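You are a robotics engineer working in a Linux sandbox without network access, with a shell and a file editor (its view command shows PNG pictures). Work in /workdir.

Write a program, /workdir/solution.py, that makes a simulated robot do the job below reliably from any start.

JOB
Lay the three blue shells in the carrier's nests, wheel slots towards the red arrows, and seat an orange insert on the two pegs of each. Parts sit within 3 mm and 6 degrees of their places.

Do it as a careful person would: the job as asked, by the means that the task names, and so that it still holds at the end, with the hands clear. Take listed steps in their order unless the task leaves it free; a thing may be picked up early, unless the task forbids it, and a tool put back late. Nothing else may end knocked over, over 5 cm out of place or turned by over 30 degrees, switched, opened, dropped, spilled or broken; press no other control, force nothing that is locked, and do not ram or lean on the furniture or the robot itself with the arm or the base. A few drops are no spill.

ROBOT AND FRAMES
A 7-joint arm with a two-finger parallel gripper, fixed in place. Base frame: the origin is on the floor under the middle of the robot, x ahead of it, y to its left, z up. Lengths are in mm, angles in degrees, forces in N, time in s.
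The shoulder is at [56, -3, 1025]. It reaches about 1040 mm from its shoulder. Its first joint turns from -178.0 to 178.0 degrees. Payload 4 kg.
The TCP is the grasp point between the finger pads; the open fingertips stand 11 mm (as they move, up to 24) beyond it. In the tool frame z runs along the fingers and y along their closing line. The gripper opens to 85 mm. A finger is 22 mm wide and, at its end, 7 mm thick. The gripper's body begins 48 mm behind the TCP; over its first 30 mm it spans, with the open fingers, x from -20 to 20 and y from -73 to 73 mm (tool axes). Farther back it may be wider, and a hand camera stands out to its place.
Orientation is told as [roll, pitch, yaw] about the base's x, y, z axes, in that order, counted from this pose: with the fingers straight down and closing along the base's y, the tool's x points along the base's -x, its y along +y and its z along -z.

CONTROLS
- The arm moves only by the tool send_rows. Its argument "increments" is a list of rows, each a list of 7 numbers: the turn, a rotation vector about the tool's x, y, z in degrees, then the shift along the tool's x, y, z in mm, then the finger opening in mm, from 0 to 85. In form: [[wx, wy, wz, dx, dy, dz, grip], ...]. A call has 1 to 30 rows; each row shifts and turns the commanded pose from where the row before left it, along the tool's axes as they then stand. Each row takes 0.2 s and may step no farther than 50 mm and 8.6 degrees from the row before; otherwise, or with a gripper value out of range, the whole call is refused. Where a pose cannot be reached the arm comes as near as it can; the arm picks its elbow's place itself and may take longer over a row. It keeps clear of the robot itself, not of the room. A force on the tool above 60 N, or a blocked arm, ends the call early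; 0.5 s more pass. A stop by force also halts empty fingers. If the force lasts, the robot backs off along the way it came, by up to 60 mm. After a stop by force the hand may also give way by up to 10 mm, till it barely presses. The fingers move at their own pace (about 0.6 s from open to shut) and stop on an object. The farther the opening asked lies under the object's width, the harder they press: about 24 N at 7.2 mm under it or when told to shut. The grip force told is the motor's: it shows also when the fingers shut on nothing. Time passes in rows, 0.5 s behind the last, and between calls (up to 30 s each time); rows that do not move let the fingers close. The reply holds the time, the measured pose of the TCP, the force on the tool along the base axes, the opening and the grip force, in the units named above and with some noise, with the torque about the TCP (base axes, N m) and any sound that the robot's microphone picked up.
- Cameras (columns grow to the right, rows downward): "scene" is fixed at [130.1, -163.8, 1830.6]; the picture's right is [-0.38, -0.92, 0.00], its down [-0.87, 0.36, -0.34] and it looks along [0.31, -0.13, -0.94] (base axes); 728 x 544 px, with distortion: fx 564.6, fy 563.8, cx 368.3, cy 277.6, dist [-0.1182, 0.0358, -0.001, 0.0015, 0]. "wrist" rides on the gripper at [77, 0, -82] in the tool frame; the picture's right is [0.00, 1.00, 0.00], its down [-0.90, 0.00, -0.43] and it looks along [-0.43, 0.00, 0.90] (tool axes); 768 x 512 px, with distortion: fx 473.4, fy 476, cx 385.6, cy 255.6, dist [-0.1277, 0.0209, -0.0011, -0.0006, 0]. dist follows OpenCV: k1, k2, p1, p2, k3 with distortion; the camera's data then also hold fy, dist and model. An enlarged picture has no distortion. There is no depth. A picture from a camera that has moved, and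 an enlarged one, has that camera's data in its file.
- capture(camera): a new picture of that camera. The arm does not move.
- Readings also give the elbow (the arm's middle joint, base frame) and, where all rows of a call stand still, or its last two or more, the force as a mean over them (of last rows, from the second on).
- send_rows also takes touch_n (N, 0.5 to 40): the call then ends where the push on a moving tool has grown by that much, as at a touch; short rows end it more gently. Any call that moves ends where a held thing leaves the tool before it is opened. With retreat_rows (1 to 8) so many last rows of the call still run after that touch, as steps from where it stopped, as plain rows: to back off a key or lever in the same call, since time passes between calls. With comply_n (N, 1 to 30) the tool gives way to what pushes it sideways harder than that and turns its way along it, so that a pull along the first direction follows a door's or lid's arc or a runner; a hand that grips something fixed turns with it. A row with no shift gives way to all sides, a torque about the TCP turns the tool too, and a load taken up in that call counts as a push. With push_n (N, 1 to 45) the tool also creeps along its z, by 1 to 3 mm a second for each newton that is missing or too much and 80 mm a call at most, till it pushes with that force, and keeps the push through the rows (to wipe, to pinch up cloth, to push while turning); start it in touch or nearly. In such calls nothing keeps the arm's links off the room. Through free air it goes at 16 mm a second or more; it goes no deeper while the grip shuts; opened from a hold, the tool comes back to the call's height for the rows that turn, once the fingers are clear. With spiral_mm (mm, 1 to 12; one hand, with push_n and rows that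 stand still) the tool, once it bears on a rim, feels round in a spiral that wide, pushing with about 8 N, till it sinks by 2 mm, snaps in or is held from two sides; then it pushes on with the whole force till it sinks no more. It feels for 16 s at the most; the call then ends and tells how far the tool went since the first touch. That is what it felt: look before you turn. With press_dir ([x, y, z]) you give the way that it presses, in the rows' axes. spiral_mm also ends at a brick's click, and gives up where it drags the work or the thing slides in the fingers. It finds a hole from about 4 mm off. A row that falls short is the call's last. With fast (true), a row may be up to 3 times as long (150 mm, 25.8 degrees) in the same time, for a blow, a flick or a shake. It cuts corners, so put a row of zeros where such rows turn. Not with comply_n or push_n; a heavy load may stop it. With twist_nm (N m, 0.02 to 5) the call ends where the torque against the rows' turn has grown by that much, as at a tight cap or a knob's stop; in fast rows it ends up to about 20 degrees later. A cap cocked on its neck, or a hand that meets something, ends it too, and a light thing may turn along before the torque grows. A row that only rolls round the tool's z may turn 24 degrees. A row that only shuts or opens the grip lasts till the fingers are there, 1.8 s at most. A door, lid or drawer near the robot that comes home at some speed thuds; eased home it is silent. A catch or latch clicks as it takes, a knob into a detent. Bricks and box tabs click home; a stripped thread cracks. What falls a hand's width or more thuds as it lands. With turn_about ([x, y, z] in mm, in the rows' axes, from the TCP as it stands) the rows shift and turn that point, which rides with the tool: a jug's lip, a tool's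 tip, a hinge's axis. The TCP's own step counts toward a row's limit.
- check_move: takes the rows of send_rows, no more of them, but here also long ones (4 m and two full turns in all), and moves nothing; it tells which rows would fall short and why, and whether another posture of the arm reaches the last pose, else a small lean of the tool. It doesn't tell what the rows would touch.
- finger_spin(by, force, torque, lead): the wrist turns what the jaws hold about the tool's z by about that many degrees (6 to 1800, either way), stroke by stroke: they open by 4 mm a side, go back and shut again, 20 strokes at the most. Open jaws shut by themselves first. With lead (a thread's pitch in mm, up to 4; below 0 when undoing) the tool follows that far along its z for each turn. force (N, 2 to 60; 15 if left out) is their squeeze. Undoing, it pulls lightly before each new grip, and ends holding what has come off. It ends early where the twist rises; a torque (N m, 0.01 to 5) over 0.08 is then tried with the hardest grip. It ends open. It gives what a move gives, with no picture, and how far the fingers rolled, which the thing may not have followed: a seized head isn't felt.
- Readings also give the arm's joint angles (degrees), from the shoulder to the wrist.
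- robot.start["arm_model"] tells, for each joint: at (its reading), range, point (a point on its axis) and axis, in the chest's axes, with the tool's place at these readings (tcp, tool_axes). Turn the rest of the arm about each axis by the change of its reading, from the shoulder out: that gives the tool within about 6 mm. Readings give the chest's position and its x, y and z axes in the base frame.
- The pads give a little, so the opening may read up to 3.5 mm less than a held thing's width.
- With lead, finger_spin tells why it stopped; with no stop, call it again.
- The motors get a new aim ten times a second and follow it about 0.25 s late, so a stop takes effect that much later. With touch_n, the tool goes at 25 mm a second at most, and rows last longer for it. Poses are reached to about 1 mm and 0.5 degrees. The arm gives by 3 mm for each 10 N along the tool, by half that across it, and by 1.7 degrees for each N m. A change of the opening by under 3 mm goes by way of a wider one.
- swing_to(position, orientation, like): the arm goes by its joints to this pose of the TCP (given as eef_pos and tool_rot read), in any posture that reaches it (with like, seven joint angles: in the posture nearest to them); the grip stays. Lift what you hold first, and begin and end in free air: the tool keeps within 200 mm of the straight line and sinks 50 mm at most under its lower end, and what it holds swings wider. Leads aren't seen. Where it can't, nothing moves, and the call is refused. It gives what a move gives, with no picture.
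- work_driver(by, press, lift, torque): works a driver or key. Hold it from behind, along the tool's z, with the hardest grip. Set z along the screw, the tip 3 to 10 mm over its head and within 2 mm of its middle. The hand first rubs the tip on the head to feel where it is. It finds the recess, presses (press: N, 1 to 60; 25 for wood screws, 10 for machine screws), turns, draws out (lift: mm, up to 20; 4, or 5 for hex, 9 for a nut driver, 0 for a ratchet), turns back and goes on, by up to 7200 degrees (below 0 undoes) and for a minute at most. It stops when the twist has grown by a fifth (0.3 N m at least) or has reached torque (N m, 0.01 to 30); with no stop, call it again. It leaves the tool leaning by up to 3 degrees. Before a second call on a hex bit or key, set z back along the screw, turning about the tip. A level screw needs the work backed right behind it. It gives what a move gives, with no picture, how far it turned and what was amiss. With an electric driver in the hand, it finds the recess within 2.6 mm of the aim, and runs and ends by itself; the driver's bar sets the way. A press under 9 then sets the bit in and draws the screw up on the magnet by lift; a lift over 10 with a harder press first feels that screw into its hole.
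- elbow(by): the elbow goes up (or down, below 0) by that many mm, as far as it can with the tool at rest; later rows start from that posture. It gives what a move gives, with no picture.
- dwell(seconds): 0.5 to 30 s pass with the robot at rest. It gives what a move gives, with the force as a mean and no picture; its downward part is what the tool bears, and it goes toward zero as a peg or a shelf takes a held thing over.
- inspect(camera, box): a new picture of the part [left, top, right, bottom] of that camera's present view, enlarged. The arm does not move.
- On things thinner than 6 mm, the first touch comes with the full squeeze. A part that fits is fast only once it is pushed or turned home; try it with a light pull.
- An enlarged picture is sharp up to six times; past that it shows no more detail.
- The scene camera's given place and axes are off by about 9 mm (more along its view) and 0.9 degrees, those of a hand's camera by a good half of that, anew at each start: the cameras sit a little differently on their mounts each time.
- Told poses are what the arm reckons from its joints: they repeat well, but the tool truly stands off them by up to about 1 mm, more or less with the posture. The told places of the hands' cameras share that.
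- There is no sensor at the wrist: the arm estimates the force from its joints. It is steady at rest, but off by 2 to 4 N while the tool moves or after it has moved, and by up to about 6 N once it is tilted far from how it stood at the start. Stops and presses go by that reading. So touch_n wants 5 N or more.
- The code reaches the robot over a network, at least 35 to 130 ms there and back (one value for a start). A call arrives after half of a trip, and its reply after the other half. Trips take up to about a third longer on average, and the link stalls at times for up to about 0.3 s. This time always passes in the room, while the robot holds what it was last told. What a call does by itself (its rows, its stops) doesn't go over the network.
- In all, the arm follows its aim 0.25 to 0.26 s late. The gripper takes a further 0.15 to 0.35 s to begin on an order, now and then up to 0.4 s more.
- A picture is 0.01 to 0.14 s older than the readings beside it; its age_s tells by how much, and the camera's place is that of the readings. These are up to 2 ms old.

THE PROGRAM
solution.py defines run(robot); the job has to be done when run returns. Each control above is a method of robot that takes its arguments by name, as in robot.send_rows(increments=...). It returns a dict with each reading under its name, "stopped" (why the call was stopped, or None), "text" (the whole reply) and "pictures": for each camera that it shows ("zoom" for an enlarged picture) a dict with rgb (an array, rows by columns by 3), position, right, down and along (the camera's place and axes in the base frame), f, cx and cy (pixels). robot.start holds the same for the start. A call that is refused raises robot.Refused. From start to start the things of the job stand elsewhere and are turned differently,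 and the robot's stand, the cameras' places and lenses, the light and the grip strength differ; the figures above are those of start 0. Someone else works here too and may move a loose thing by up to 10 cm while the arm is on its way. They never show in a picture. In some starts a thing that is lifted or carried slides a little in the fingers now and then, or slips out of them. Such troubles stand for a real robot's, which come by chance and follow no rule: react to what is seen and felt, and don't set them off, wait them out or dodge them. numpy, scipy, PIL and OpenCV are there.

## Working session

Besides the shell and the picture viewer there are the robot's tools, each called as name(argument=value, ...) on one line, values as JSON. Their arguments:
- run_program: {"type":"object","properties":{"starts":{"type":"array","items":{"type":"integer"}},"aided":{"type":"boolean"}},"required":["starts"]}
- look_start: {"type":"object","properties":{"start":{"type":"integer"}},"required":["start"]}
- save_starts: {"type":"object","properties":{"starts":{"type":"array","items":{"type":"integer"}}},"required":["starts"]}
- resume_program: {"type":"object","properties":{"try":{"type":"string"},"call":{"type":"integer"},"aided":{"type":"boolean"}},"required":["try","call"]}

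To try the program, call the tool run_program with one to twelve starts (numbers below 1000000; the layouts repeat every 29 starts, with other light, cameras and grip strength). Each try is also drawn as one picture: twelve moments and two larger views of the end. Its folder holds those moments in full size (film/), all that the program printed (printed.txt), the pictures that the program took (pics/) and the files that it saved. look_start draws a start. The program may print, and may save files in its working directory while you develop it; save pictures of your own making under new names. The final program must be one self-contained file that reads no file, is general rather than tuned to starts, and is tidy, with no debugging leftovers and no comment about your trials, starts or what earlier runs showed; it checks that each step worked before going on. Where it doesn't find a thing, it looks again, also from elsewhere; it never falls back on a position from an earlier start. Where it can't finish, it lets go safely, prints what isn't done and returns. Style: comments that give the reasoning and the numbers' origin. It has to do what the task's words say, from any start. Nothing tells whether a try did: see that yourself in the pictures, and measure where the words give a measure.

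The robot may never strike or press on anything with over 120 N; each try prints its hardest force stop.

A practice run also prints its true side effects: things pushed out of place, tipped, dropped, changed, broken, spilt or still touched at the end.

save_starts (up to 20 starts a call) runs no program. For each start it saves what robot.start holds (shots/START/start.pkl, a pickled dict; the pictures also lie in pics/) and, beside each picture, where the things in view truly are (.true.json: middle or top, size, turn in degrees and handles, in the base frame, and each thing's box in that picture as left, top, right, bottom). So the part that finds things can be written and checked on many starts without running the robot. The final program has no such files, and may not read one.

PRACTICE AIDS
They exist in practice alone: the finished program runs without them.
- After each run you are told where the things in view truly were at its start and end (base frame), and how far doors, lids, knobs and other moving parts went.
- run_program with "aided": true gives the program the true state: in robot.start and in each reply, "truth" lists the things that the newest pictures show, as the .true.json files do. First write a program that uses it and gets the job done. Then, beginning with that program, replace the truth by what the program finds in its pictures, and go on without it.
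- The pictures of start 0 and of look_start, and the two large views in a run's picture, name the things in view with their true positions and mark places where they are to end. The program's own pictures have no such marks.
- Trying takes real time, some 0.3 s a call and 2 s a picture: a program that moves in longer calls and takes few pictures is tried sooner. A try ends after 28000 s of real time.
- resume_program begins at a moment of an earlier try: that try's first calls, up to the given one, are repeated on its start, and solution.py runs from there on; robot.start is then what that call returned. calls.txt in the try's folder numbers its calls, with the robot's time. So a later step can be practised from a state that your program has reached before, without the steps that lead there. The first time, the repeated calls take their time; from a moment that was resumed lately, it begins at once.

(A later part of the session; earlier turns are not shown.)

```bash
cd /workdir; ls; ls src dev; cat build.sh; wc -l src/*; cat src/1_geometry.py src/2_vision.py
```

```text
__pycache__
build.sh
dev
pics
runs
shots
solution.py
src
start0
dev:
arm1.py
ba0.py
ba1.pkl
ba1.py
base.py
chk.py
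debug.py
exp.py
fing.py
fitgeo.py
geo.pkl
geo.py
h.py
lg.sh
lib.py
models.py
mont.py
o1.py
o2.py
o3.py
pm.py
src_v1
src_v2
survey.py
t1.py
t2.py
t3.py
t4.py
t5.py
t6.py
t7.py
t8.py
t9.py
vis.py
x0.npy
x_flip.py

src:
1_geometry.py
2_vision.py
3_models.py
4_arm.py
5_find.py
6_job.py
#!/bin/sh
cd /workdir; cat src/[1-6]*.py > dev/lib.py
if [ "$1" = final ]; then cp dev/lib.py solution.py; else cat dev/lib.py dev/debug.py $1 > solution.py; fi
python3 -m py_compile solution.py
  107 src/1_geometry.py
  211 src/2_vision.py
  108 src/3_models.py
  111 src/4_arm.py
  170 src/5_find.py
  502 src/6_job.py
 1209 total
"""Lay three shells in the carrier's nests and seat an insert on the pegs of each.

Everything is found with the hand camera, by fitting the outlines of the parts to its pictures.
Each round of work looks at how things stand, does the next step and checks it, so a part that
was moved, slid in the fingers or fell is simply found again.

Lengths are in mm, angles in degrees, forces in N. A pose is a 4 x 4 matrix, in the base frame
unless it is said otherwise.
"""
from copy import copy
from itertools import permutations

import cv2
import numpy as np
from numpy.linalg import inv, norm
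from scipy.optimize import least_squares
from scipy.spatial.transform import Rotation


class Trouble(Exception):
    """A step did not go as planned, and has to be begun again from a new look."""


# ------------------------------------------------------------------------------------ poses

DOWN = np.diag([-1.0, 1.0, -1.0])       # the tool's axes at roll = pitch = yaw = 0
UP = np.array([0.0, 0.0, 1.0])


def pose(axes, place):
    T = np.eye(4)
    T[:3, :3], T[:3, 3] = axes, place
    return T


def spin(rotation_vector):
    return Rotation.from_rotvec(rotation_vector, degrees=True).as_matrix()


def nudge(x):
    """The pose made of a shift x[:3] and a rotation vector x[3:6]."""
    return pose(spin(x[3:6]), x[:3])


def flat(x, y, z, yaw=0.0):
    return pose(spin(yaw * UP), [x, y, z])


def hand(place, yaw, lean=(0, 0, 0)):
    """A tool pose: fingers down, turned by yaw, then tipped by the rotation vector lean."""
    return pose(spin(lean) @ spin(yaw * UP) @ DOWN, place)


def apply(T, points):
    return np.asarray(points, float) @ T[:3, :3].T + T[:3, 3]


def at_height(T, z):
    return pose(T[:3, :3], [T[0, 3], T[1, 3], z])


def raised(T, by):
    return at_height(T, T[2, 3] + by)


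def wrap(angle):
    return (angle + 180) % 360 - 180


def bearing(v):
    return np.degrees(np.arctan2(v[1], v[0]))


def tip_to(direction):
    """The rotation vector that takes the vertical to this direction by the shortest way."""
    axis = np.cross(UP, direction)
    return axis / max(norm(axis), 1e-9) * np.degrees(np.arctan2(norm(axis), direction[2]))


def yaw_and_lean(axes):
    lean = tip_to(axes[:, 2])
    return bearing((spin(lean).T @ axes)[:, 0]), lean


def tilt(T):
    return norm(tip_to(T[:3, 2]))


def yaw_of(T):
    return yaw_and_lean(T[:3, :3])[0]


def levelled(T):
    return flat(*T[:3, 3], yaw_of(T))


def gap(A, B):
    """How far two poses are apart: (distance, angle)."""
    D = inv(A) @ B
    return norm(D[:3, 3]), np.degrees(Rotation.from_matrix(D[:3, :3]).magnitude())


def near(A, B, distance, angle):
    apart = gap(A, B)
    return apart[0] <= distance and apart[1] <= angle


# ------------------------------------------------------------------------------------ pictures

def excess(rgb, a, b):
    """How much channel a exceeds channel b, as a ratio, so that shadows hardly change it.
    The 30 grey levels below the line keep the grain of dark places from counting as colour."""
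    return (rgb[..., a] - rgb[..., b]) / (rgb[..., a] + rgb[..., b] + 30)


def dark(rgb):
    return -rgb.mean(-1) / 255


def shell_tone(rgb):
    """A difference, not a ratio: with a ratio the blurred edge of a light shell spreads outward."""
    return rgb @ np.float32([-0.5, -0.5, 1]) / 255


def blue(rgb):
    return excess(rgb, 2, 1)


def orange(rgb):
    return excess(rgb, 0, 1)


def warm(rgb):
    return excess(rgb, 0, 2)


# Each limit lies about half way between the thing's own colour and its nearest neighbour's.
def is_shell(rgb):
    """Shells read blue 0.05 to 0.11 and warm under -0.1; white under blue light reads up to 0.03
    and -0.05. In glare a shell's blue and green are both cut off, and only its red still tells."""
    tinted = (blue(rgb) > 0.02) & (blue(rgb) < 0.2) & (warm(rgb) < -0.075)
    return tinted | (rgb[..., 2] > 248) & (warm(rgb) < -0.05)


def is_arrow(rgb):
    """Arrows read orange about 0.45 and, unlike inserts, hold as much blue as green."""
    return (orange(rgb) > 0.25) & (blue(rgb) > -0.15)


def is_mat(rgb):
    """Only the bench's mat has more green than both red and blue."""
    return (orange(rgb) < -0.06) & (blue(rgb) < -0.015)


class View:
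    """A picture of the hand camera, with the poses of the tool and of the camera."""

    def __init__(self, picture, tool, mount):
        self.rgb = picture["rgb"].astype(np.float32)
        self.tool, self.camera = tool, tool @ mount
        self.focal = np.array([picture["f"], picture.get("fy", picture["f"])])
        self.centre = np.array([picture["cx"], picture["cy"]])
        self.dist = np.array(picture.get("dist", np.zeros(5)), float)
        self.layers = {}

    def project(self, points):
        """Pixels of points given in the camera's frame."""
        x, y = (points[:, :2] / np.maximum(points[:, 2:], 1.0)).T
        k1, k2, p1, p2, k3 = self.dist
        r = np.minimum(x * x + y * y, 2.0)      # the lens model only holds within the picture
        scale = 1 + r * (k1 + r * (k2 + r * k3))
        return np.c_[x * scale + 2 * p1 * x * y + p2 * (r + 2 * x * x),
                     y * scale + p1 * (r + 2 * y * y) + 2 * p2 * x * y] * self.focal + self.centre

    def pixels(self, points):
        return self.project(apply(inv(self.camera), points))

    def rays(self, pixels):
        """Lines of sight through these pixels, as directions in the base frame."""
        ideal = cv2.undistortPoints(((np.array(pixels, float) - self.centre) / self.focal)[:, None],
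                                    np.eye(3), self.dist)[:, 0]
        return np.c_[ideal, np.ones(len(ideal))] @ self.camera[:3, :3].T

    def on_level(self, pixels, z):
        rays, eye = self.rays(pixels), self.camera[:3, 3]
        return eye + rays * (z - eye[2]) / np.minimum(rays[:, 2:], -1e-3)

    def sample(self, image, points):
        """The values of an image at a grid (rows x columns x 3) of points; zero outside it."""
        pixels = self.pixels(points.reshape(-1, 3)).reshape(*points.shape[:2], 2)
        return cv2.remap(image.astype(np.float32), pixels.astype(np.float32), None, cv2.INTER_LINEAR)

    def layer(self, tone):
        if tone not in self.layers:
            self.layers[tone] = cv2.GaussianBlur(tone(self.rgb), (0, 0), 0.8)
        return self.layers[tone]

    def mask(self, test):
        return test(cv2.GaussianBlur(self.rgb, (0, 0), 0.8)).astype(np.uint8)


def depth_in(hull, points):
    """How far points lie inside a convex polygon; below zero outside it."""
    edges = np.roll(hull, -1, 0) - hull
    inward = np.c_[-edges[:, 1], edges[:, 0]] / (norm(edges, axis=1)[:, None] + 1e-12)
    return (points @ inward.T - np.sum(hull * inward, 1)).min(1)


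class Shape:
    """A thing as convex solids, less holes. A hole is one or more rings that one looks through.
    The tone is higher on the thing than around it, and there at least `least`. Step is the spacing
    of outline points, and spread is by how many pixels blur may seem to fatten or thin the thing."""

    def __init__(self, tone, step, solids, holes=(), least=-np.inf, spread=1e-3):
        self.tone, self.step, self.least, self.spread = tone, step, least, spread
        self.parts = [(-1, solid) for solid in solids]
        self.parts += [(k, ring) for k, hole in enumerate(holes) for ring in hole]
        self.corners = np.vstack([corners for _, corners in self.parts])

    def outline(self, T):
        """Points of the silhouette at pose T in the camera's frame, and the edges they lie on."""
        hulls, points, edges, owner = [], [], [], []
        for k, (hole, corners) in enumerate(self.parts):
            seen = apply(T, corners)
            seen = seen[:, :2] / seen[:, 2:]
            order = cv2.convexHull(seen.astype(np.float32), returnPoints=False).ravel()
            hulls.append(seen[order])
            loop = corners[order if hole < 0 else order[::-1]]
            sides = np.roll(loop, -1, 0) - loop
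            counts = np.maximum(1, np.round(norm(sides, axis=1) / self.step)).astype(int)
            side = np.repeat(np.arange(len(loop)), counts)
            along = np.concatenate([(np.arange(n) + 0.5) / n for n in counts])
            points.append(loop[side] + sides[side] * along[:, None])
            edges.append(sides[side])
            owner.append(np.full(len(side), k))
        points, edges, owner = np.vstack(points), np.vstack(edges), np.concatenate(owner)
        seen = apply(T, points)
        group = np.array([hole for hole, _ in self.parts])[owner]
        keep = np.ones(len(points), bool)
        for k, (hole, _) in enumerate(self.parts):
            others = (group == hole) & (owner != k)
            depth = depth_in(hulls[k], seen[others, :2] / seen[others, 2:]) * seen[others, 2]
            keep[others] &= depth < -0.2 if hole < 0 else depth > 0.05
        return points[keep], edges[keep]


def match(view, shape, T, reach):
    """Look across the outline, up to reach mm each way, for the steepest fall of the shape's tone.
    Gives the outline's points, the pixels found, the normals in the picture and weights."""
    points, edges = shape.outline(T)
    pixels = view.project(apply(T, points))
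    inside = np.all((pixels > 3) & (pixels < np.array(view.rgb.shape[1::-1]) - 4), axis=1)
    if inside.sum() < 10:
        return None
    points, edges, pixels = points[inside], edges[inside], pixels[inside]
    along = view.project(apply(T, points + 0.01 * edges)) - pixels
    along /= norm(along, axis=1)[:, None] + 1e-12
    normals = np.c_[along[:, 1], -along[:, 0]]
    span = int(np.clip(np.ceil(reach * view.focal[0] / np.median(apply(T, points)[:, 2])), 3, 60))
    steps = np.arange(-span - 1, span + 2)
    lines = pixels[:, None] + steps[None, :, None] * normals[:, None]
    profile = sum(cv2.remap(view.layer(shape.tone), (lines + k * along[:, None]).astype(np.float32),
                            None, cv2.INTER_LINEAR, borderMode=cv2.BORDER_REPLICATE)
                  for k in (-1, 0, 1)) / 3
    fall = profile[:, :-2] - profile[:, 2:]
    best = np.argmax(fall * np.exp(-0.5 * (steps[1:-1] / span) ** 2), 1)    # near edges first
    peak = np.clip(best, 1, 2 * span - 1)
    a, b, c = (fall[np.arange(len(peak)), peak + k] for k in (-1, 0, 1))
    offset = peak - span + np.clip(0.5 * (a - c) / np.minimum(a - 2 * b + c, -1e-6), -1, 1)
    weights = np.clip(b / (abs(np.percentile(b, 70)) + 1e-6), 0, 1) ** 2 * (best == peak)
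    weights *= profile[np.arange(len(peak)), peak - 1] > shape.least
    return points, pixels + offset[:, None] * normals, normals, weights


def solve(sightings, doubt, reaches):
    """Gauss-Newton fit of unknowns x, each zero within its doubt, with one round for each reach.
    A sighting is (view, shape, place), where place(x) is the shape's pose in the camera's frame.
    Gives x and, for each sighting, the share of the outline that lies on an edge in the picture."""
    doubt = np.array(doubt, float)
    x, free = np.zeros(len(doubt)), np.flatnonzero(doubt)
    for reach in reaches:
        normal, gradient, hits = np.diag(doubt[free] ** -2), x[free] / doubt[free] ** 2, []
        for view, shape, place in sightings:
            found = match(view, shape, place(x), reach)
            if found is None:
                hits.append(0.0)
                continue
            points, pixels, normals, weights = found
            misses = np.array([np.sum((view.project(apply(place(x + d), points)) - pixels) * normals, 1)
                               for d in [0, *1e-3 * np.eye(len(x))[free]]])
            miss, slopes = misses[0], (misses[1:] - misses[0]) / 1e-3
            per_mm = view.focal[0] / np.median(apply(place(x), points)[:, 2])
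            # What all edges miss by alike is the blur's doing, as far as the shape allows for that.
            miss -= weights @ miss / (weights.sum() + shape.spread ** -2)
            hits.append(np.mean((abs(miss) < max(1.0, 0.3 * per_mm)) & (weights > 0.1)))
            # Edges far off belong to something else, a finger or a glint, and count for little.
            weights = weights / (1 + (miss / max(0.5, reach * per_mm / 3)) ** 2) ** 2
            slopes -= (slopes @ weights)[:, None] / (weights.sum() + shape.spread ** -2)
            normal += (slopes * weights) @ slopes.T
            gradient = gradient + slopes @ (weights * miss)
        x[free] -= np.linalg.solve(normal, gradient)
    return x, hits


def narrowing(first, last):
    """Reaches that shrink by a quarter each round, and three more rounds to settle."""
    return [*np.geomspace(first, last, int(np.log(first / last) / np.log(4 / 3)) + 1), last, last, last]


def locate(views, shapes, guess, doubt, reach):
    """The pose near the guess that fits these views best, and the share of the outline found.
    The doubt is that of shifts along and turns about the thing's own axes."""
    sightings = [(view, shape, lambda x, T=inv(view.camera) @ guess: T @ nudge(x))
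                 for view in views for shape in shapes]
    x, hits = solve(sightings, doubt, narrowing(reach, shapes[0].step / 2))
    return guess @ nudge(x), float(np.mean(hits))
```

```bash
cd /workdir; cat src/3_models.py src/4_arm.py
```

```text
# ------------------------------------------------------------------------------------ the parts
# The dimensions below are those of the parts themselves, measured in enlarged pictures from all
# sides. Each part has its origin in the middle of its underside, and z up.

def mirrored(half, axis=1):
    other = np.array(half, float)[::-1]
    other[:, axis] *= -1
    return np.vstack([half, other])


def ring(corners, z):
    return np.c_[np.array(corners, float), np.broadcast_to(z, len(corners))]


def prism(corners, bottom, top):
    return np.vstack([ring(corners, bottom), ring(corners, top)])


def circle(x, y, radius, sides=12):
    angles = np.arange(sides) * 2 * np.pi / sides
    return np.c_[x + radius * np.cos(angles), y + radius * np.sin(angles)]


# The carrier: origin on top of the plate in the middle nest, x towards the arrows.
PLATE = 12.0                            # its thickness
NESTS = (-100.0, 0.0, 100.0)            # the nests' y
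ARROW = np.array([59.4, -35.0, 0.0])    # the middle of a nest's arrow, from that nest
NEST_OUTSIDE = mirrored([(-51.9, 13.3), (-30.3, 27.8), (5.1, 30.6), (35.2, 27.6), (53.6, 13.5)])
NEST_TOP = mirrored([(-49.5, 11.5), (-28.5, 25.1), (5.0, 27.6), (33.5, 25.0), (51.3, 11.5)])
NEST_FLOOR = mirrored([(-37.5, 9.6), (-24.2, 18.8), (4.2, 20.9), (27.5, 18.9), (37.9, 9.6)])
RINGS = Shape(dark, 3, [prism(NEST_OUTSIDE + [0, y], 0, 5.5) for y in NESTS],
              [[ring(NEST_FLOOR + [0, y], 0), ring(NEST_TOP + [0, y], 5.5)] for y in NESTS])

# The instruction card, an A3 sheet that leans back behind the carrier: origin in the middle of
# its foot, x away from the robot. It is the one tall thing near the work.
CARD_HALF_WIDTH, CARD_HEIGHT, CARD_SLOPE = 210.0, 283.0, 0.319
CARD = Shape(lambda rgb: rgb[..., 0] / 255, 4,
             [np.array([(CARD_SLOPE * z, y, z) for y, z in
                        mirrored([(CARD_HALF_WIDTH, 0), (CARD_HALF_WIDTH, CARD_HEIGHT)], 0)])])

# The shell, open side up: x towards the wheel slot.
SHELL_RIM = ring(mirrored([(-63.6, 13.0), (-37.8, 34.9), (6.0, 39.8), (43.7, 33.8), (63.6, 12.9)]),
                 [21.2, 26.1, 28.2, 25.2, 19.2, 19.2, 25.2, 28.2, 26.1, 21.2])
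SHELL_WIDTH, SHELL_LENGTH = 79.6, 127.2
SHELL_FLOOR = 2.0


def shell_shape():
    base = ring(mirrored([(-38.0, 9.5), (-24.5, 18.6), (4.0, 20.6), (28.0, 18.9), (38.0, 9.5)]), 0)
    bilge = ring(mirrored([(-55.5, 12.6), (-32.9, 29.8), (5.1, 32.7), (37.1, 29.4), (55.7, 14.1)]), 10.5)
    # The rim has two notches a side, 2.6 deep: the body ends there, and the rest stands on it.
    notch = SHELL_RIM + (bilge - SHELL_RIM) * 2.6 / (SHELL_RIM[:, 2:] - 10.5)

    def crest(side, start, end):
        wall = np.array([edge[side] + (edge[(side + 1) % 10] - edge[side]) * part
                         for edge in (notch, SHELL_RIM) for part in (start, end)])
        return np.vstack([wall, wall * [0.96, 0.95, 1]])

    half = [crest(0, 0, 1), crest(1, 0, 0.09), crest(1, 0.53, 1), crest(2, 0, 0.43),
            crest(2, 0.9, 1), crest(3, 0, 1)]
    return Shape(shell_tone, 2, [np.vstack([base, bilge, notch]), crest(4, 0, 1), crest(9, 0, 1), *half,
                           *(part * [1, -1, 1] for part in half)])


SHELL = shell_shape()
# The narrow wheel slot and the wide window at the tail tell the two ends apart.
OPENINGS = Shape(shell_tone, 1, [], [[ring(mirrored([(38.5, 2.4), (56.0, 2.4)]), [2, 11, 11, 2])],
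                               [ring(mirrored([(-54.0, 5.0), (-39.0, 7.3)]), [11, 2, 2, 11])]])
PEG_PLACES = ((-7.0, 11.0), (7.0, 11.0))
PEG_TOP = 7.4
PEGS = Shape(warm, 0.3, [np.vstack([ring(circle(x, y, radius), z) for radius, z in
                                    ((0.75, 2.5), (0.75, 6.7), (0.65, 7.05), (0.4, 7.3), (0.1, PEG_TOP))])
                         for x, y in PEG_PLACES])

# The insert: four keys on thin arms, fanning out from a spine at +y that has the two holes.
# Seated, it lies on the shell's floor, with the same middle and the same axes.
INSERT_WIDTH, INSERT_LENGTH = 27.8, 55.3


def insert_shape():
    def arm(start, end):
        side = np.array([end[1] - start[1], start[0] - end[0]]) / norm(np.subtract(end, start))
        section = mirrored([(0.45, 0.83), (0.81, 1.26), (1.0, 2.88), (0.86, 3.56)], 0)
        return np.array([[*(point + across * side), z] for point in (start, end) for across, z in section])

    half = [prism([(0.94, -13.82), (12.43, -13.02), (10.35, -5.67), (0.87, -5.84)], 0.3, 3.5),
            prism([(18.91, -12.72), (27.64, -5.94), (21.9, -0.44), (14.08, -5.99)], 0.3, 3.5),
            prism(circle(17.39, 5.32, 1.81, 8), 0.86, 3.5),
            arm((1.68, 9.5), (2.36, -6.5)), arm((5.57, 9.5), (8.85, -6.5)),
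            arm((8.41, 10), (15.61, -5.3)), arm((11.87, 12), (22.97, -1.5))]
    spine = prism(mirrored([(11.75, 13.94), (13.66, 11.56), (8.53, 9.85), (4.06, 8.99)], 0), 0.3, 3.45)
    solids = [spine, *half, *(part * [-1, 1, 1] for part in half)]
    for x, y, z in (solid.T for solid in solids):       # it stands 1 high, and thins towards its edges
        z[:] = 1 + z * (1 - 0.4 * (x / 28) ** 2 - 0.08 * (y / 14) ** 2 + 0.09 * y / 14)
    return Shape(orange, 0.7, solids, least=0.06, spread=1)


INSERT = insert_shape()
OVER = nudge([0, 0, 4.5, 0, 180, 0])    # turns it end over end, so that it fills the same outline

# The ends of the open fingers, in the tool's frame: 22 wide, 7 thick, with bevelled corners.
# They are grey, so they are told from white by brightness and from the mat by its green.
FINGERS = Shape(lambda rgb: (2 * rgb[..., 0] - 3 * rgb[..., 1]) / 255, 1,
                [np.array([(x, side * y, z) for y in (42.4, 49.0)
                           for x, z in mirrored([(10.9, -14), (10.9, 8.3), (7.9, 11.3)], 0)])
                 for side in (-1, 1)])


# ------------------------------------------------------------------------------------ the arm

OPEN = 85.0
WRIST = 309.5       # from the wrist's centre to the TCP, by the arm's model
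STRETCH = 715.0     # shoulder to wrist is 735 with the elbow straight; keep 20 in hand


def fingertips(opening):
    """How far the fingertips stand beyond the TCP: they swing on an arc as they shut."""
    return np.interp(opening, [0, 10, 20, 30, 40, 55, 70, 85],
                     [23.8, 24.4, 24.3, 23.6, 22.5, 20.0, 16.4, 11.0])


def hand_corners(opening):
    """The outermost points of fingers, knuckles, camera and wrist, in the tool's frame."""
    knuckle = np.interp(opening, [0, 38, OPEN], [63, 63, 73])
    boxes = [(-11, 11, opening / 2 + 7, [fingertips(opening)]), (-20, 20, knuckle, [-48, -78]),
             (60, 95, 22, [-65, -100]), (-46, 80, 46, np.linspace(-150, -WRIST - 50, 6))]
    return np.array([(x, y, z) for back, front, half, heights in boxes
                     for x in (back, front) for y in (-half, half) for z in heights])


class Arm:
    """Moves along straight lines. Each move is reckoned from the measured pose, so that errors
    do not add up and a stop needs no bookkeeping."""

    def __init__(self, robot):
        self.robot, self.fingers = robot, OPEN
        self.note(robot.start)
        self.shoulder = np.array([*robot.start["arm_model"]["point"][0][:2],
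                                  robot.start["chest position"][2]])

    def note(self, reply):
        axes = Rotation.from_euler("xyz", reply["tool_rot"], degrees=True).as_matrix() @ DOWN
        self.reply, self.tool, self.opening = reply, pose(axes, reply["eef_pos"]), reply["opening"]

    def wrist(self, T):
        """Where the wrist is, from the shoulder, with the tool at T."""
        return apply(T, [0, 0, -WRIST]) - self.shoulder

    def reaches(self, T):
        return 280 < norm(self.wrist(T)) < STRETCH      # the elbow folds no farther than to 245

    def twist(self, T):
        """The last joint's angle for this pose with the elbow up. It stops at 175 either way."""
        return wrap(yaw_and_lean(T[:3, :3] @ DOWN)[0] - bearing(self.wrist(T)) - 180)

    def line(self, goal, step=40):
        """Poses from here to the goal, turning the way round that the last joint allows."""
        (yaw, lean), (end_yaw, end_lean) = (yaw_and_lean(T[:3, :3] @ DOWN) for T in (self.tool, goal))
        joint = self.reply["joint angles"][6]
        turn = wrap(end_yaw - yaw)
        twist = (joint + wrap(self.twist(self.tool) - joint) + turn
                 - wrap(bearing(self.wrist(goal)) - bearing(self.wrist(self.tool))))
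        if abs(twist) > 190:            # the elbow can swing out to make up for some 15 degrees
            turn -= 360 * np.sign(twist)
        shift = goal[:3, 3] - self.tool[:3, 3]
        # At more than 7 degrees a row the last joint lags, and the elbow is swung out to help.
        count = int(max(norm(shift) / step, (abs(turn) + norm(end_lean - lean)) / 7)) + 1
        return [hand(self.tool[:3, 3] + t * shift, yaw + t * turn, lean + t * (end_lean - lean))
                for t in np.linspace(0, 1, count + 1)]

    def send(self, steps, **feel):
        """Send rows (turn and shift); gives the reason if they were stopped."""
        for first in range(0, len(steps), 30):
            rows = [[*map(float, step), float(self.fingers)] for step in steps[first:first + 30]]
            self.note(self.robot.send_rows(increments=rows, **feel))
            if self.reply["stopped"]:
                return self.reply["stopped"]
        return None

    def go(self, goal, step, **feel):
        way = self.line(goal, step)
        moves = [inv(a) @ b for a, b in zip(way, way[1:])]
        steps = [[*Rotation.from_matrix(D[:3, :3]).as_rotvec(degrees=True), *D[:3, 3]] for D in moves]
        return self.send(steps + [[0] * 6], **feel)     # the still row lets the arm catch up

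    def move(self, goal, step=40, within=2.0):
        """Go through free air to the goal, and correct up to twice till it is within so many mm."""
        for _ in range(3):
            stopped = self.go(goal, step)
            if stopped:
                raise Trouble(f"the arm was stopped: {stopped}")
            if near(self.tool, goal, within, 1):
                break
        if not near(self.tool, goal, 4, 3):
            raise Trouble("the arm did not reach its goal")

    def swing(self, goal):
        """Go to the goal by the joints, into the posture that has the elbow up."""
        angles = Rotation.from_matrix(goal[:3, :3] @ DOWN).as_euler("xyz", degrees=True)
        like = [float(bearing(self.wrist(goal))), 10, 0, 85, 0, 75, float(self.twist(goal))]
        self.note(self.robot.swing_to(position=goal[:3, 3].tolist(), orientation=angles.tolist(), like=like))

    def elbow_aside(self):
        """How far the elbow is from the upright plane through shoulder and wrist."""
        plane = flat(*self.shoulder, bearing(self.wrist(self.tool)))
        return abs(apply(inv(plane), self.reply["elbow"])[1])

    def feel(self, goal, step=5):
        """Go slowly towards the goal till something is touched; gives how much of the way is left.
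        6 N is just above what the force estimate drifts by while the arm moves."""
        self.go(goal, step, touch_n=6)
        return gap(self.tool, goal)[0]

    def grip(self, opening):
        self.fingers = opening
        self.send([[0] * 6])
        return self.opening
```

```bash
cd /workdir; cat src/5_find.py
```

```text
# ------------------------------------------------------------------------------------ finding things

# The hand camera's told place on the tool. It truly sits some mm off, which is measured first.
TOLD_MOUNT = pose(np.array([[0, 1, 0], [-0.9028, 0, -0.43], [-0.43, 0, 0.9028]]).T, [77, 0, -82])
HALF_TURN = flat(0, 0, 0, 180)
FOUND = 0.55        # share of an outline on edges: about 0.9 on the thing itself, under 0.4 elsewhere


def square(centre, half, step):
    """A level grid of points around the centre."""
    x, y = np.meshgrid(*2 * [np.arange(-half, half + step, step)])
    return centre + np.dstack([x, y, 0 * x])


def ring_seen(view, nests):
    """The share of these nests' walls that is darker than the plate inside and outside them."""
    probes = np.array([np.vstack([apply(nest, ring(corners, z)) for nest in nests]) for corners, z in
                       (((NEST_TOP + NEST_FLOOR) / 2, 3), (0.7 * NEST_FLOOR, 0), (1.2 * NEST_OUTSIDE, 0))])
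    wall, floor, plate = -view.sample(view.layer(dark), probes)
    return np.mean(wall < 0.7 * np.minimum(floor, plate))


def spot_carrier(view):
    """The carrier's rough pose, or None. Any two red marks are tried as its outer arrows; their
    spacing gives its height, and the right pair puts dark rings where the nests should be."""
    _, _, stats, centres = cv2.connectedComponentsWithStats(view.mask(is_arrow))
    marks = centres[1:][(stats[1:, cv2.CC_STAT_AREA] > 20) & (stats[1:, cv2.CC_STAT_AREA] < 1000)]
    if len(marks) < 2:
        return None
    eye, best, best_score = view.camera[:3, 3], None, 0.75
    for right, left in permutations(view.on_level(marks, eye[2] - 1) - eye, 2):
        drop = (NESTS[2] - NESTS[0]) / norm(left - right)
        if not 150 < drop < 700:        # printed carriers are smaller, and so seem much farther off
            continue
        T = flat(*(eye + drop * (left + right) / 2), bearing(left - right) - 90) @ flat(*-ARROW)
        score = ring_seen(view, [T @ flat(0, y, 0) for y in NESTS])
        if score > best_score:
            best, best_score = T, score
    return best


def calibrate(views, carrier):
    """The camera's true mount and the carrier's pose, from views of the carrier from several sides.
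    The fingers, which are in every picture, tie the camera to the very place where they grip."""
    fingers = copy(views[0])
    fingers.layers = {FINGERS.tone: np.min([view.layer(FINGERS.tone) for view in views], 0)}

    def seen_by(tool, thing):
        return lambda x: inv(tool @ TOLD_MOUNT @ nudge(x[:6])) @ thing(x)

    sightings = [(view, RINGS, seen_by(view.tool, lambda x: carrier @ flat(*x[6:]))) for view in views]
    sightings.append((fingers, FINGERS, seen_by(np.eye(4), lambda x: np.eye(4))))
    x, hits = solve(sightings, [5, 5, 5, 0.6, 0.6, 0.6, 15, 15, 15, 2], narrowing(16, 0.7))
    if min(hits[:-1]) < FOUND or hits[-1] < 0.4:    # a third of the fingers' outline is no real edge
        raise Trouble("the carrier and the fingers do not fit the pictures")
    return TOLD_MOUNT @ nudge(x[:6]), carrier @ flat(*x[6:])


def on_bench(view, mask, card):
    """What of a mask lies within the mat's outline, and not on the card, which has parts printed on it."""
    mat = cv2.findNonZero(cv2.morphologyEx(view.mask(is_mat), cv2.MORPH_OPEN, np.ones((7, 7))))
    if mat is None:
        return 0 * mask
    corners = apply(card, CARD.corners)
    border = np.vstack([np.linspace(a, b, 12) for a, b in zip(corners, np.roll(corners, -1, 0))])
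    bench = cv2.fillPoly(0 * mask, [cv2.convexHull(mat)], 1)
    return mask * cv2.fillPoly(bench, [view.pixels(border).round().astype(np.int32)], 0)


def spot_shells(view, card, known):
    """Rough poses of the shells in view other than the known ones, either way round: the places
    where, seen from above, blue fills a shell's rim and stops outside it."""
    step, bench = 3, card[2, 3]
    mask = cv2.morphologyEx(on_bench(view, view.mask(is_shell), card), cv2.MORPH_CLOSE, np.ones((7, 7)))
    for shell in known:
        cv2.fillPoly(mask, [cv2.convexHull(view.pixels(apply(shell, SHELL.corners)).astype(np.int32))], 0)
    grid = square(view.on_level([view.centre], bench + 20)[0], 480, step)
    plan = view.sample(mask, grid)
    yaws, scores = np.arange(0, 180, 10), []
    for yaw in yaws:
        depth = depth_in(apply(flat(0, 0, 0, yaw), SHELL_RIM[::-1])[:, :2],
                         square(0, 81, step)[..., :2].reshape(-1, 2)).reshape(55, 55)
        inside, around = depth > 0, (depth < -6) & (depth > -16)
        scores.append(cv2.filter2D(plan, -1, inside / inside.sum() - 0.6 * around / around.sum()))
    best, shells = np.max(scores, 0), []
    while best.max() > 0.45:
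        peak = np.unravel_index(best.argmax(), best.shape)
        shells.append(flat(*grid[peak][:2], bench, yaws[np.argmax(scores, 0)[peak]]))
        best[norm(grid - grid[peak], axis=2) < 60] = 0
    return shells


def fit_shell(view, guess):
    """A blue shell's pose from a rough one that may be the wrong way round, or None."""
    fits = []
    for start in (guess, guess @ HALF_TURN):
        shell = start
        for doubt, reach in (([10, 10, 0.3, 0.2, 0.2, 10], 14), ([10, 10, 10, 2, 2, 5], 10),
                             ([10, 10, 10, 5, 5, 5], 5)):
            shell, rim = locate([view], [SHELL], shell, doubt, reach)
        _, openings = locate([view], [OPENINGS], shell, [0.3, 0.3, 0, 0, 0, 0], 1.5)
        fits.append((rim + openings / 2, rim, shell))
    _, rim, shell = max(fits, key=lambda fit: fit[0])
    walls = view.sample(view.mask(is_shell), apply(shell, [SHELL_RIM * 0.8, SHELL_RIM * 0.9]))
    return shell if rim > FOUND and walls.mean() > 0.5 else None       # white shells lie about too


def orange_mask(view, z):
    """Where an insert at about height z may be. Inserts read orange 0.12 (in glare) to 0.35, and
    their wooden board 0 to 0.08 with the light, so the limit follows what is round them."""
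    size = int(1.5 * INSERT_WIDTH * view.focal[0] / (view.camera[2, 3] - z))
    around = cv2.morphologyEx(view.layer(orange), cv2.MORPH_OPEN, np.ones((size, size)))
    mask = (view.layer(orange) > np.maximum(around + 0.07, 0.1)) & (view.layer(blue) < -0.08)
    return cv2.morphologyEx(mask.astype(np.uint8), cv2.MORPH_CLOSE, np.ones((3, 3)))


def orange_patches(view, card, z):
    """The places at height z, and the radii, of patches on the bench that may be one to three inserts."""
    patches = []
    for contour in cv2.findContours(on_bench(view, orange_mask(view, z), card),
                                    cv2.RETR_EXTERNAL, cv2.CHAIN_APPROX_NONE)[0]:
        centre, sides, _ = cv2.minAreaRect(view.on_level(contour[:, 0], z)[:, :2].astype(np.float32))
        if 0.5 * INSERT_LENGTH < max(sides) < 3 * INSERT_LENGTH and min(sides) > 5:
            patches.append((np.array([*centre, z]), max(*sides, INSERT_LENGTH) / 2))
    return patches


def face_up(insert):
    """The pose of an insert that fills the same outline and has its top up."""
    return insert if insert[2, 2] > 0 else insert @ OVER


def spot_insert(view, place, radius):
    """Rough poses of an insert within the radius of a place, best first, one for each way it may
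    lean: the heading and spot at which its silhouette covers the most orange and the least else."""
    step, sight = 0.8, place - view.camera[:3, 3]
    grid = square(place, radius + INSERT_LENGTH / 2, step)
    allowed = np.uint8(norm(grid - place, axis=2) < radius)
    plan = 2 * view.sample(orange_mask(view, place[2]), grid) - 1
    solids = np.cumsum([len(solid) for _, solid in INSERT.parts])[:-1]

    def best_spot(axes):
        corners = INSERT.corners @ axes.T
        corners = (corners - sight * corners[:, 2:] / sight[2])[:, :2] / step + 45
        silhouette = np.zeros((91, 91), np.float32)
        for solid in np.split(np.int32(corners.round()), solids):
            cv2.fillConvexPoly(silhouette, cv2.convexHull(solid), 1)
        _, score, _, (column, row) = cv2.minMaxLoc(cv2.filter2D(plan, -1, silhouette), allowed)
        return score, pose(axes, grid[row, column])

    leans = [(0, 0), *circle(0, 0, 24, 8), *circle(0, 0, 50, 8)]
    spots = [max((best_spot(spin(yaw * UP) @ spin([*lean, 0])) for yaw in range(0, 360, 8)),
                 key=lambda spot: spot[0]) for lean in leans]
    return [T for _, T in sorted(spots, key=lambda spot: -spot[0])]


def fit_insert(views, place, radius):
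    """The pose of an insert near this place, or None. It is fitted to the last view, since the
    arm's poses differ by more than that fit is exact; earlier views settle which way it leans.
    Its top is domed, so one that lies face down fits a fifth more of the outline that way up."""
    def fitted(guess):
        insert, _ = locate(views[-1:], [INSERT], guess, [3, 3, 10, 10, 10, 5], 3)
        insert, hits = locate(views[-1:], [INSERT], insert, [3, 3, 3, 10, 10, 5], 1)
        others = sum(locate([view], [INSERT], insert, [3, 3, 3, 0, 0, 0], 2)[1] for view in views[:-1])
        return hits + others / 2, hits, insert

    guesses = spot_insert(views[-1], place, radius)[:4]
    fits = [fitted(guess @ face) for guess in guesses for face in (np.eye(4), OVER)]
    _, hits, insert = max(fits, key=lambda fit: fit[0])
    return insert if hits > FOUND else None
```

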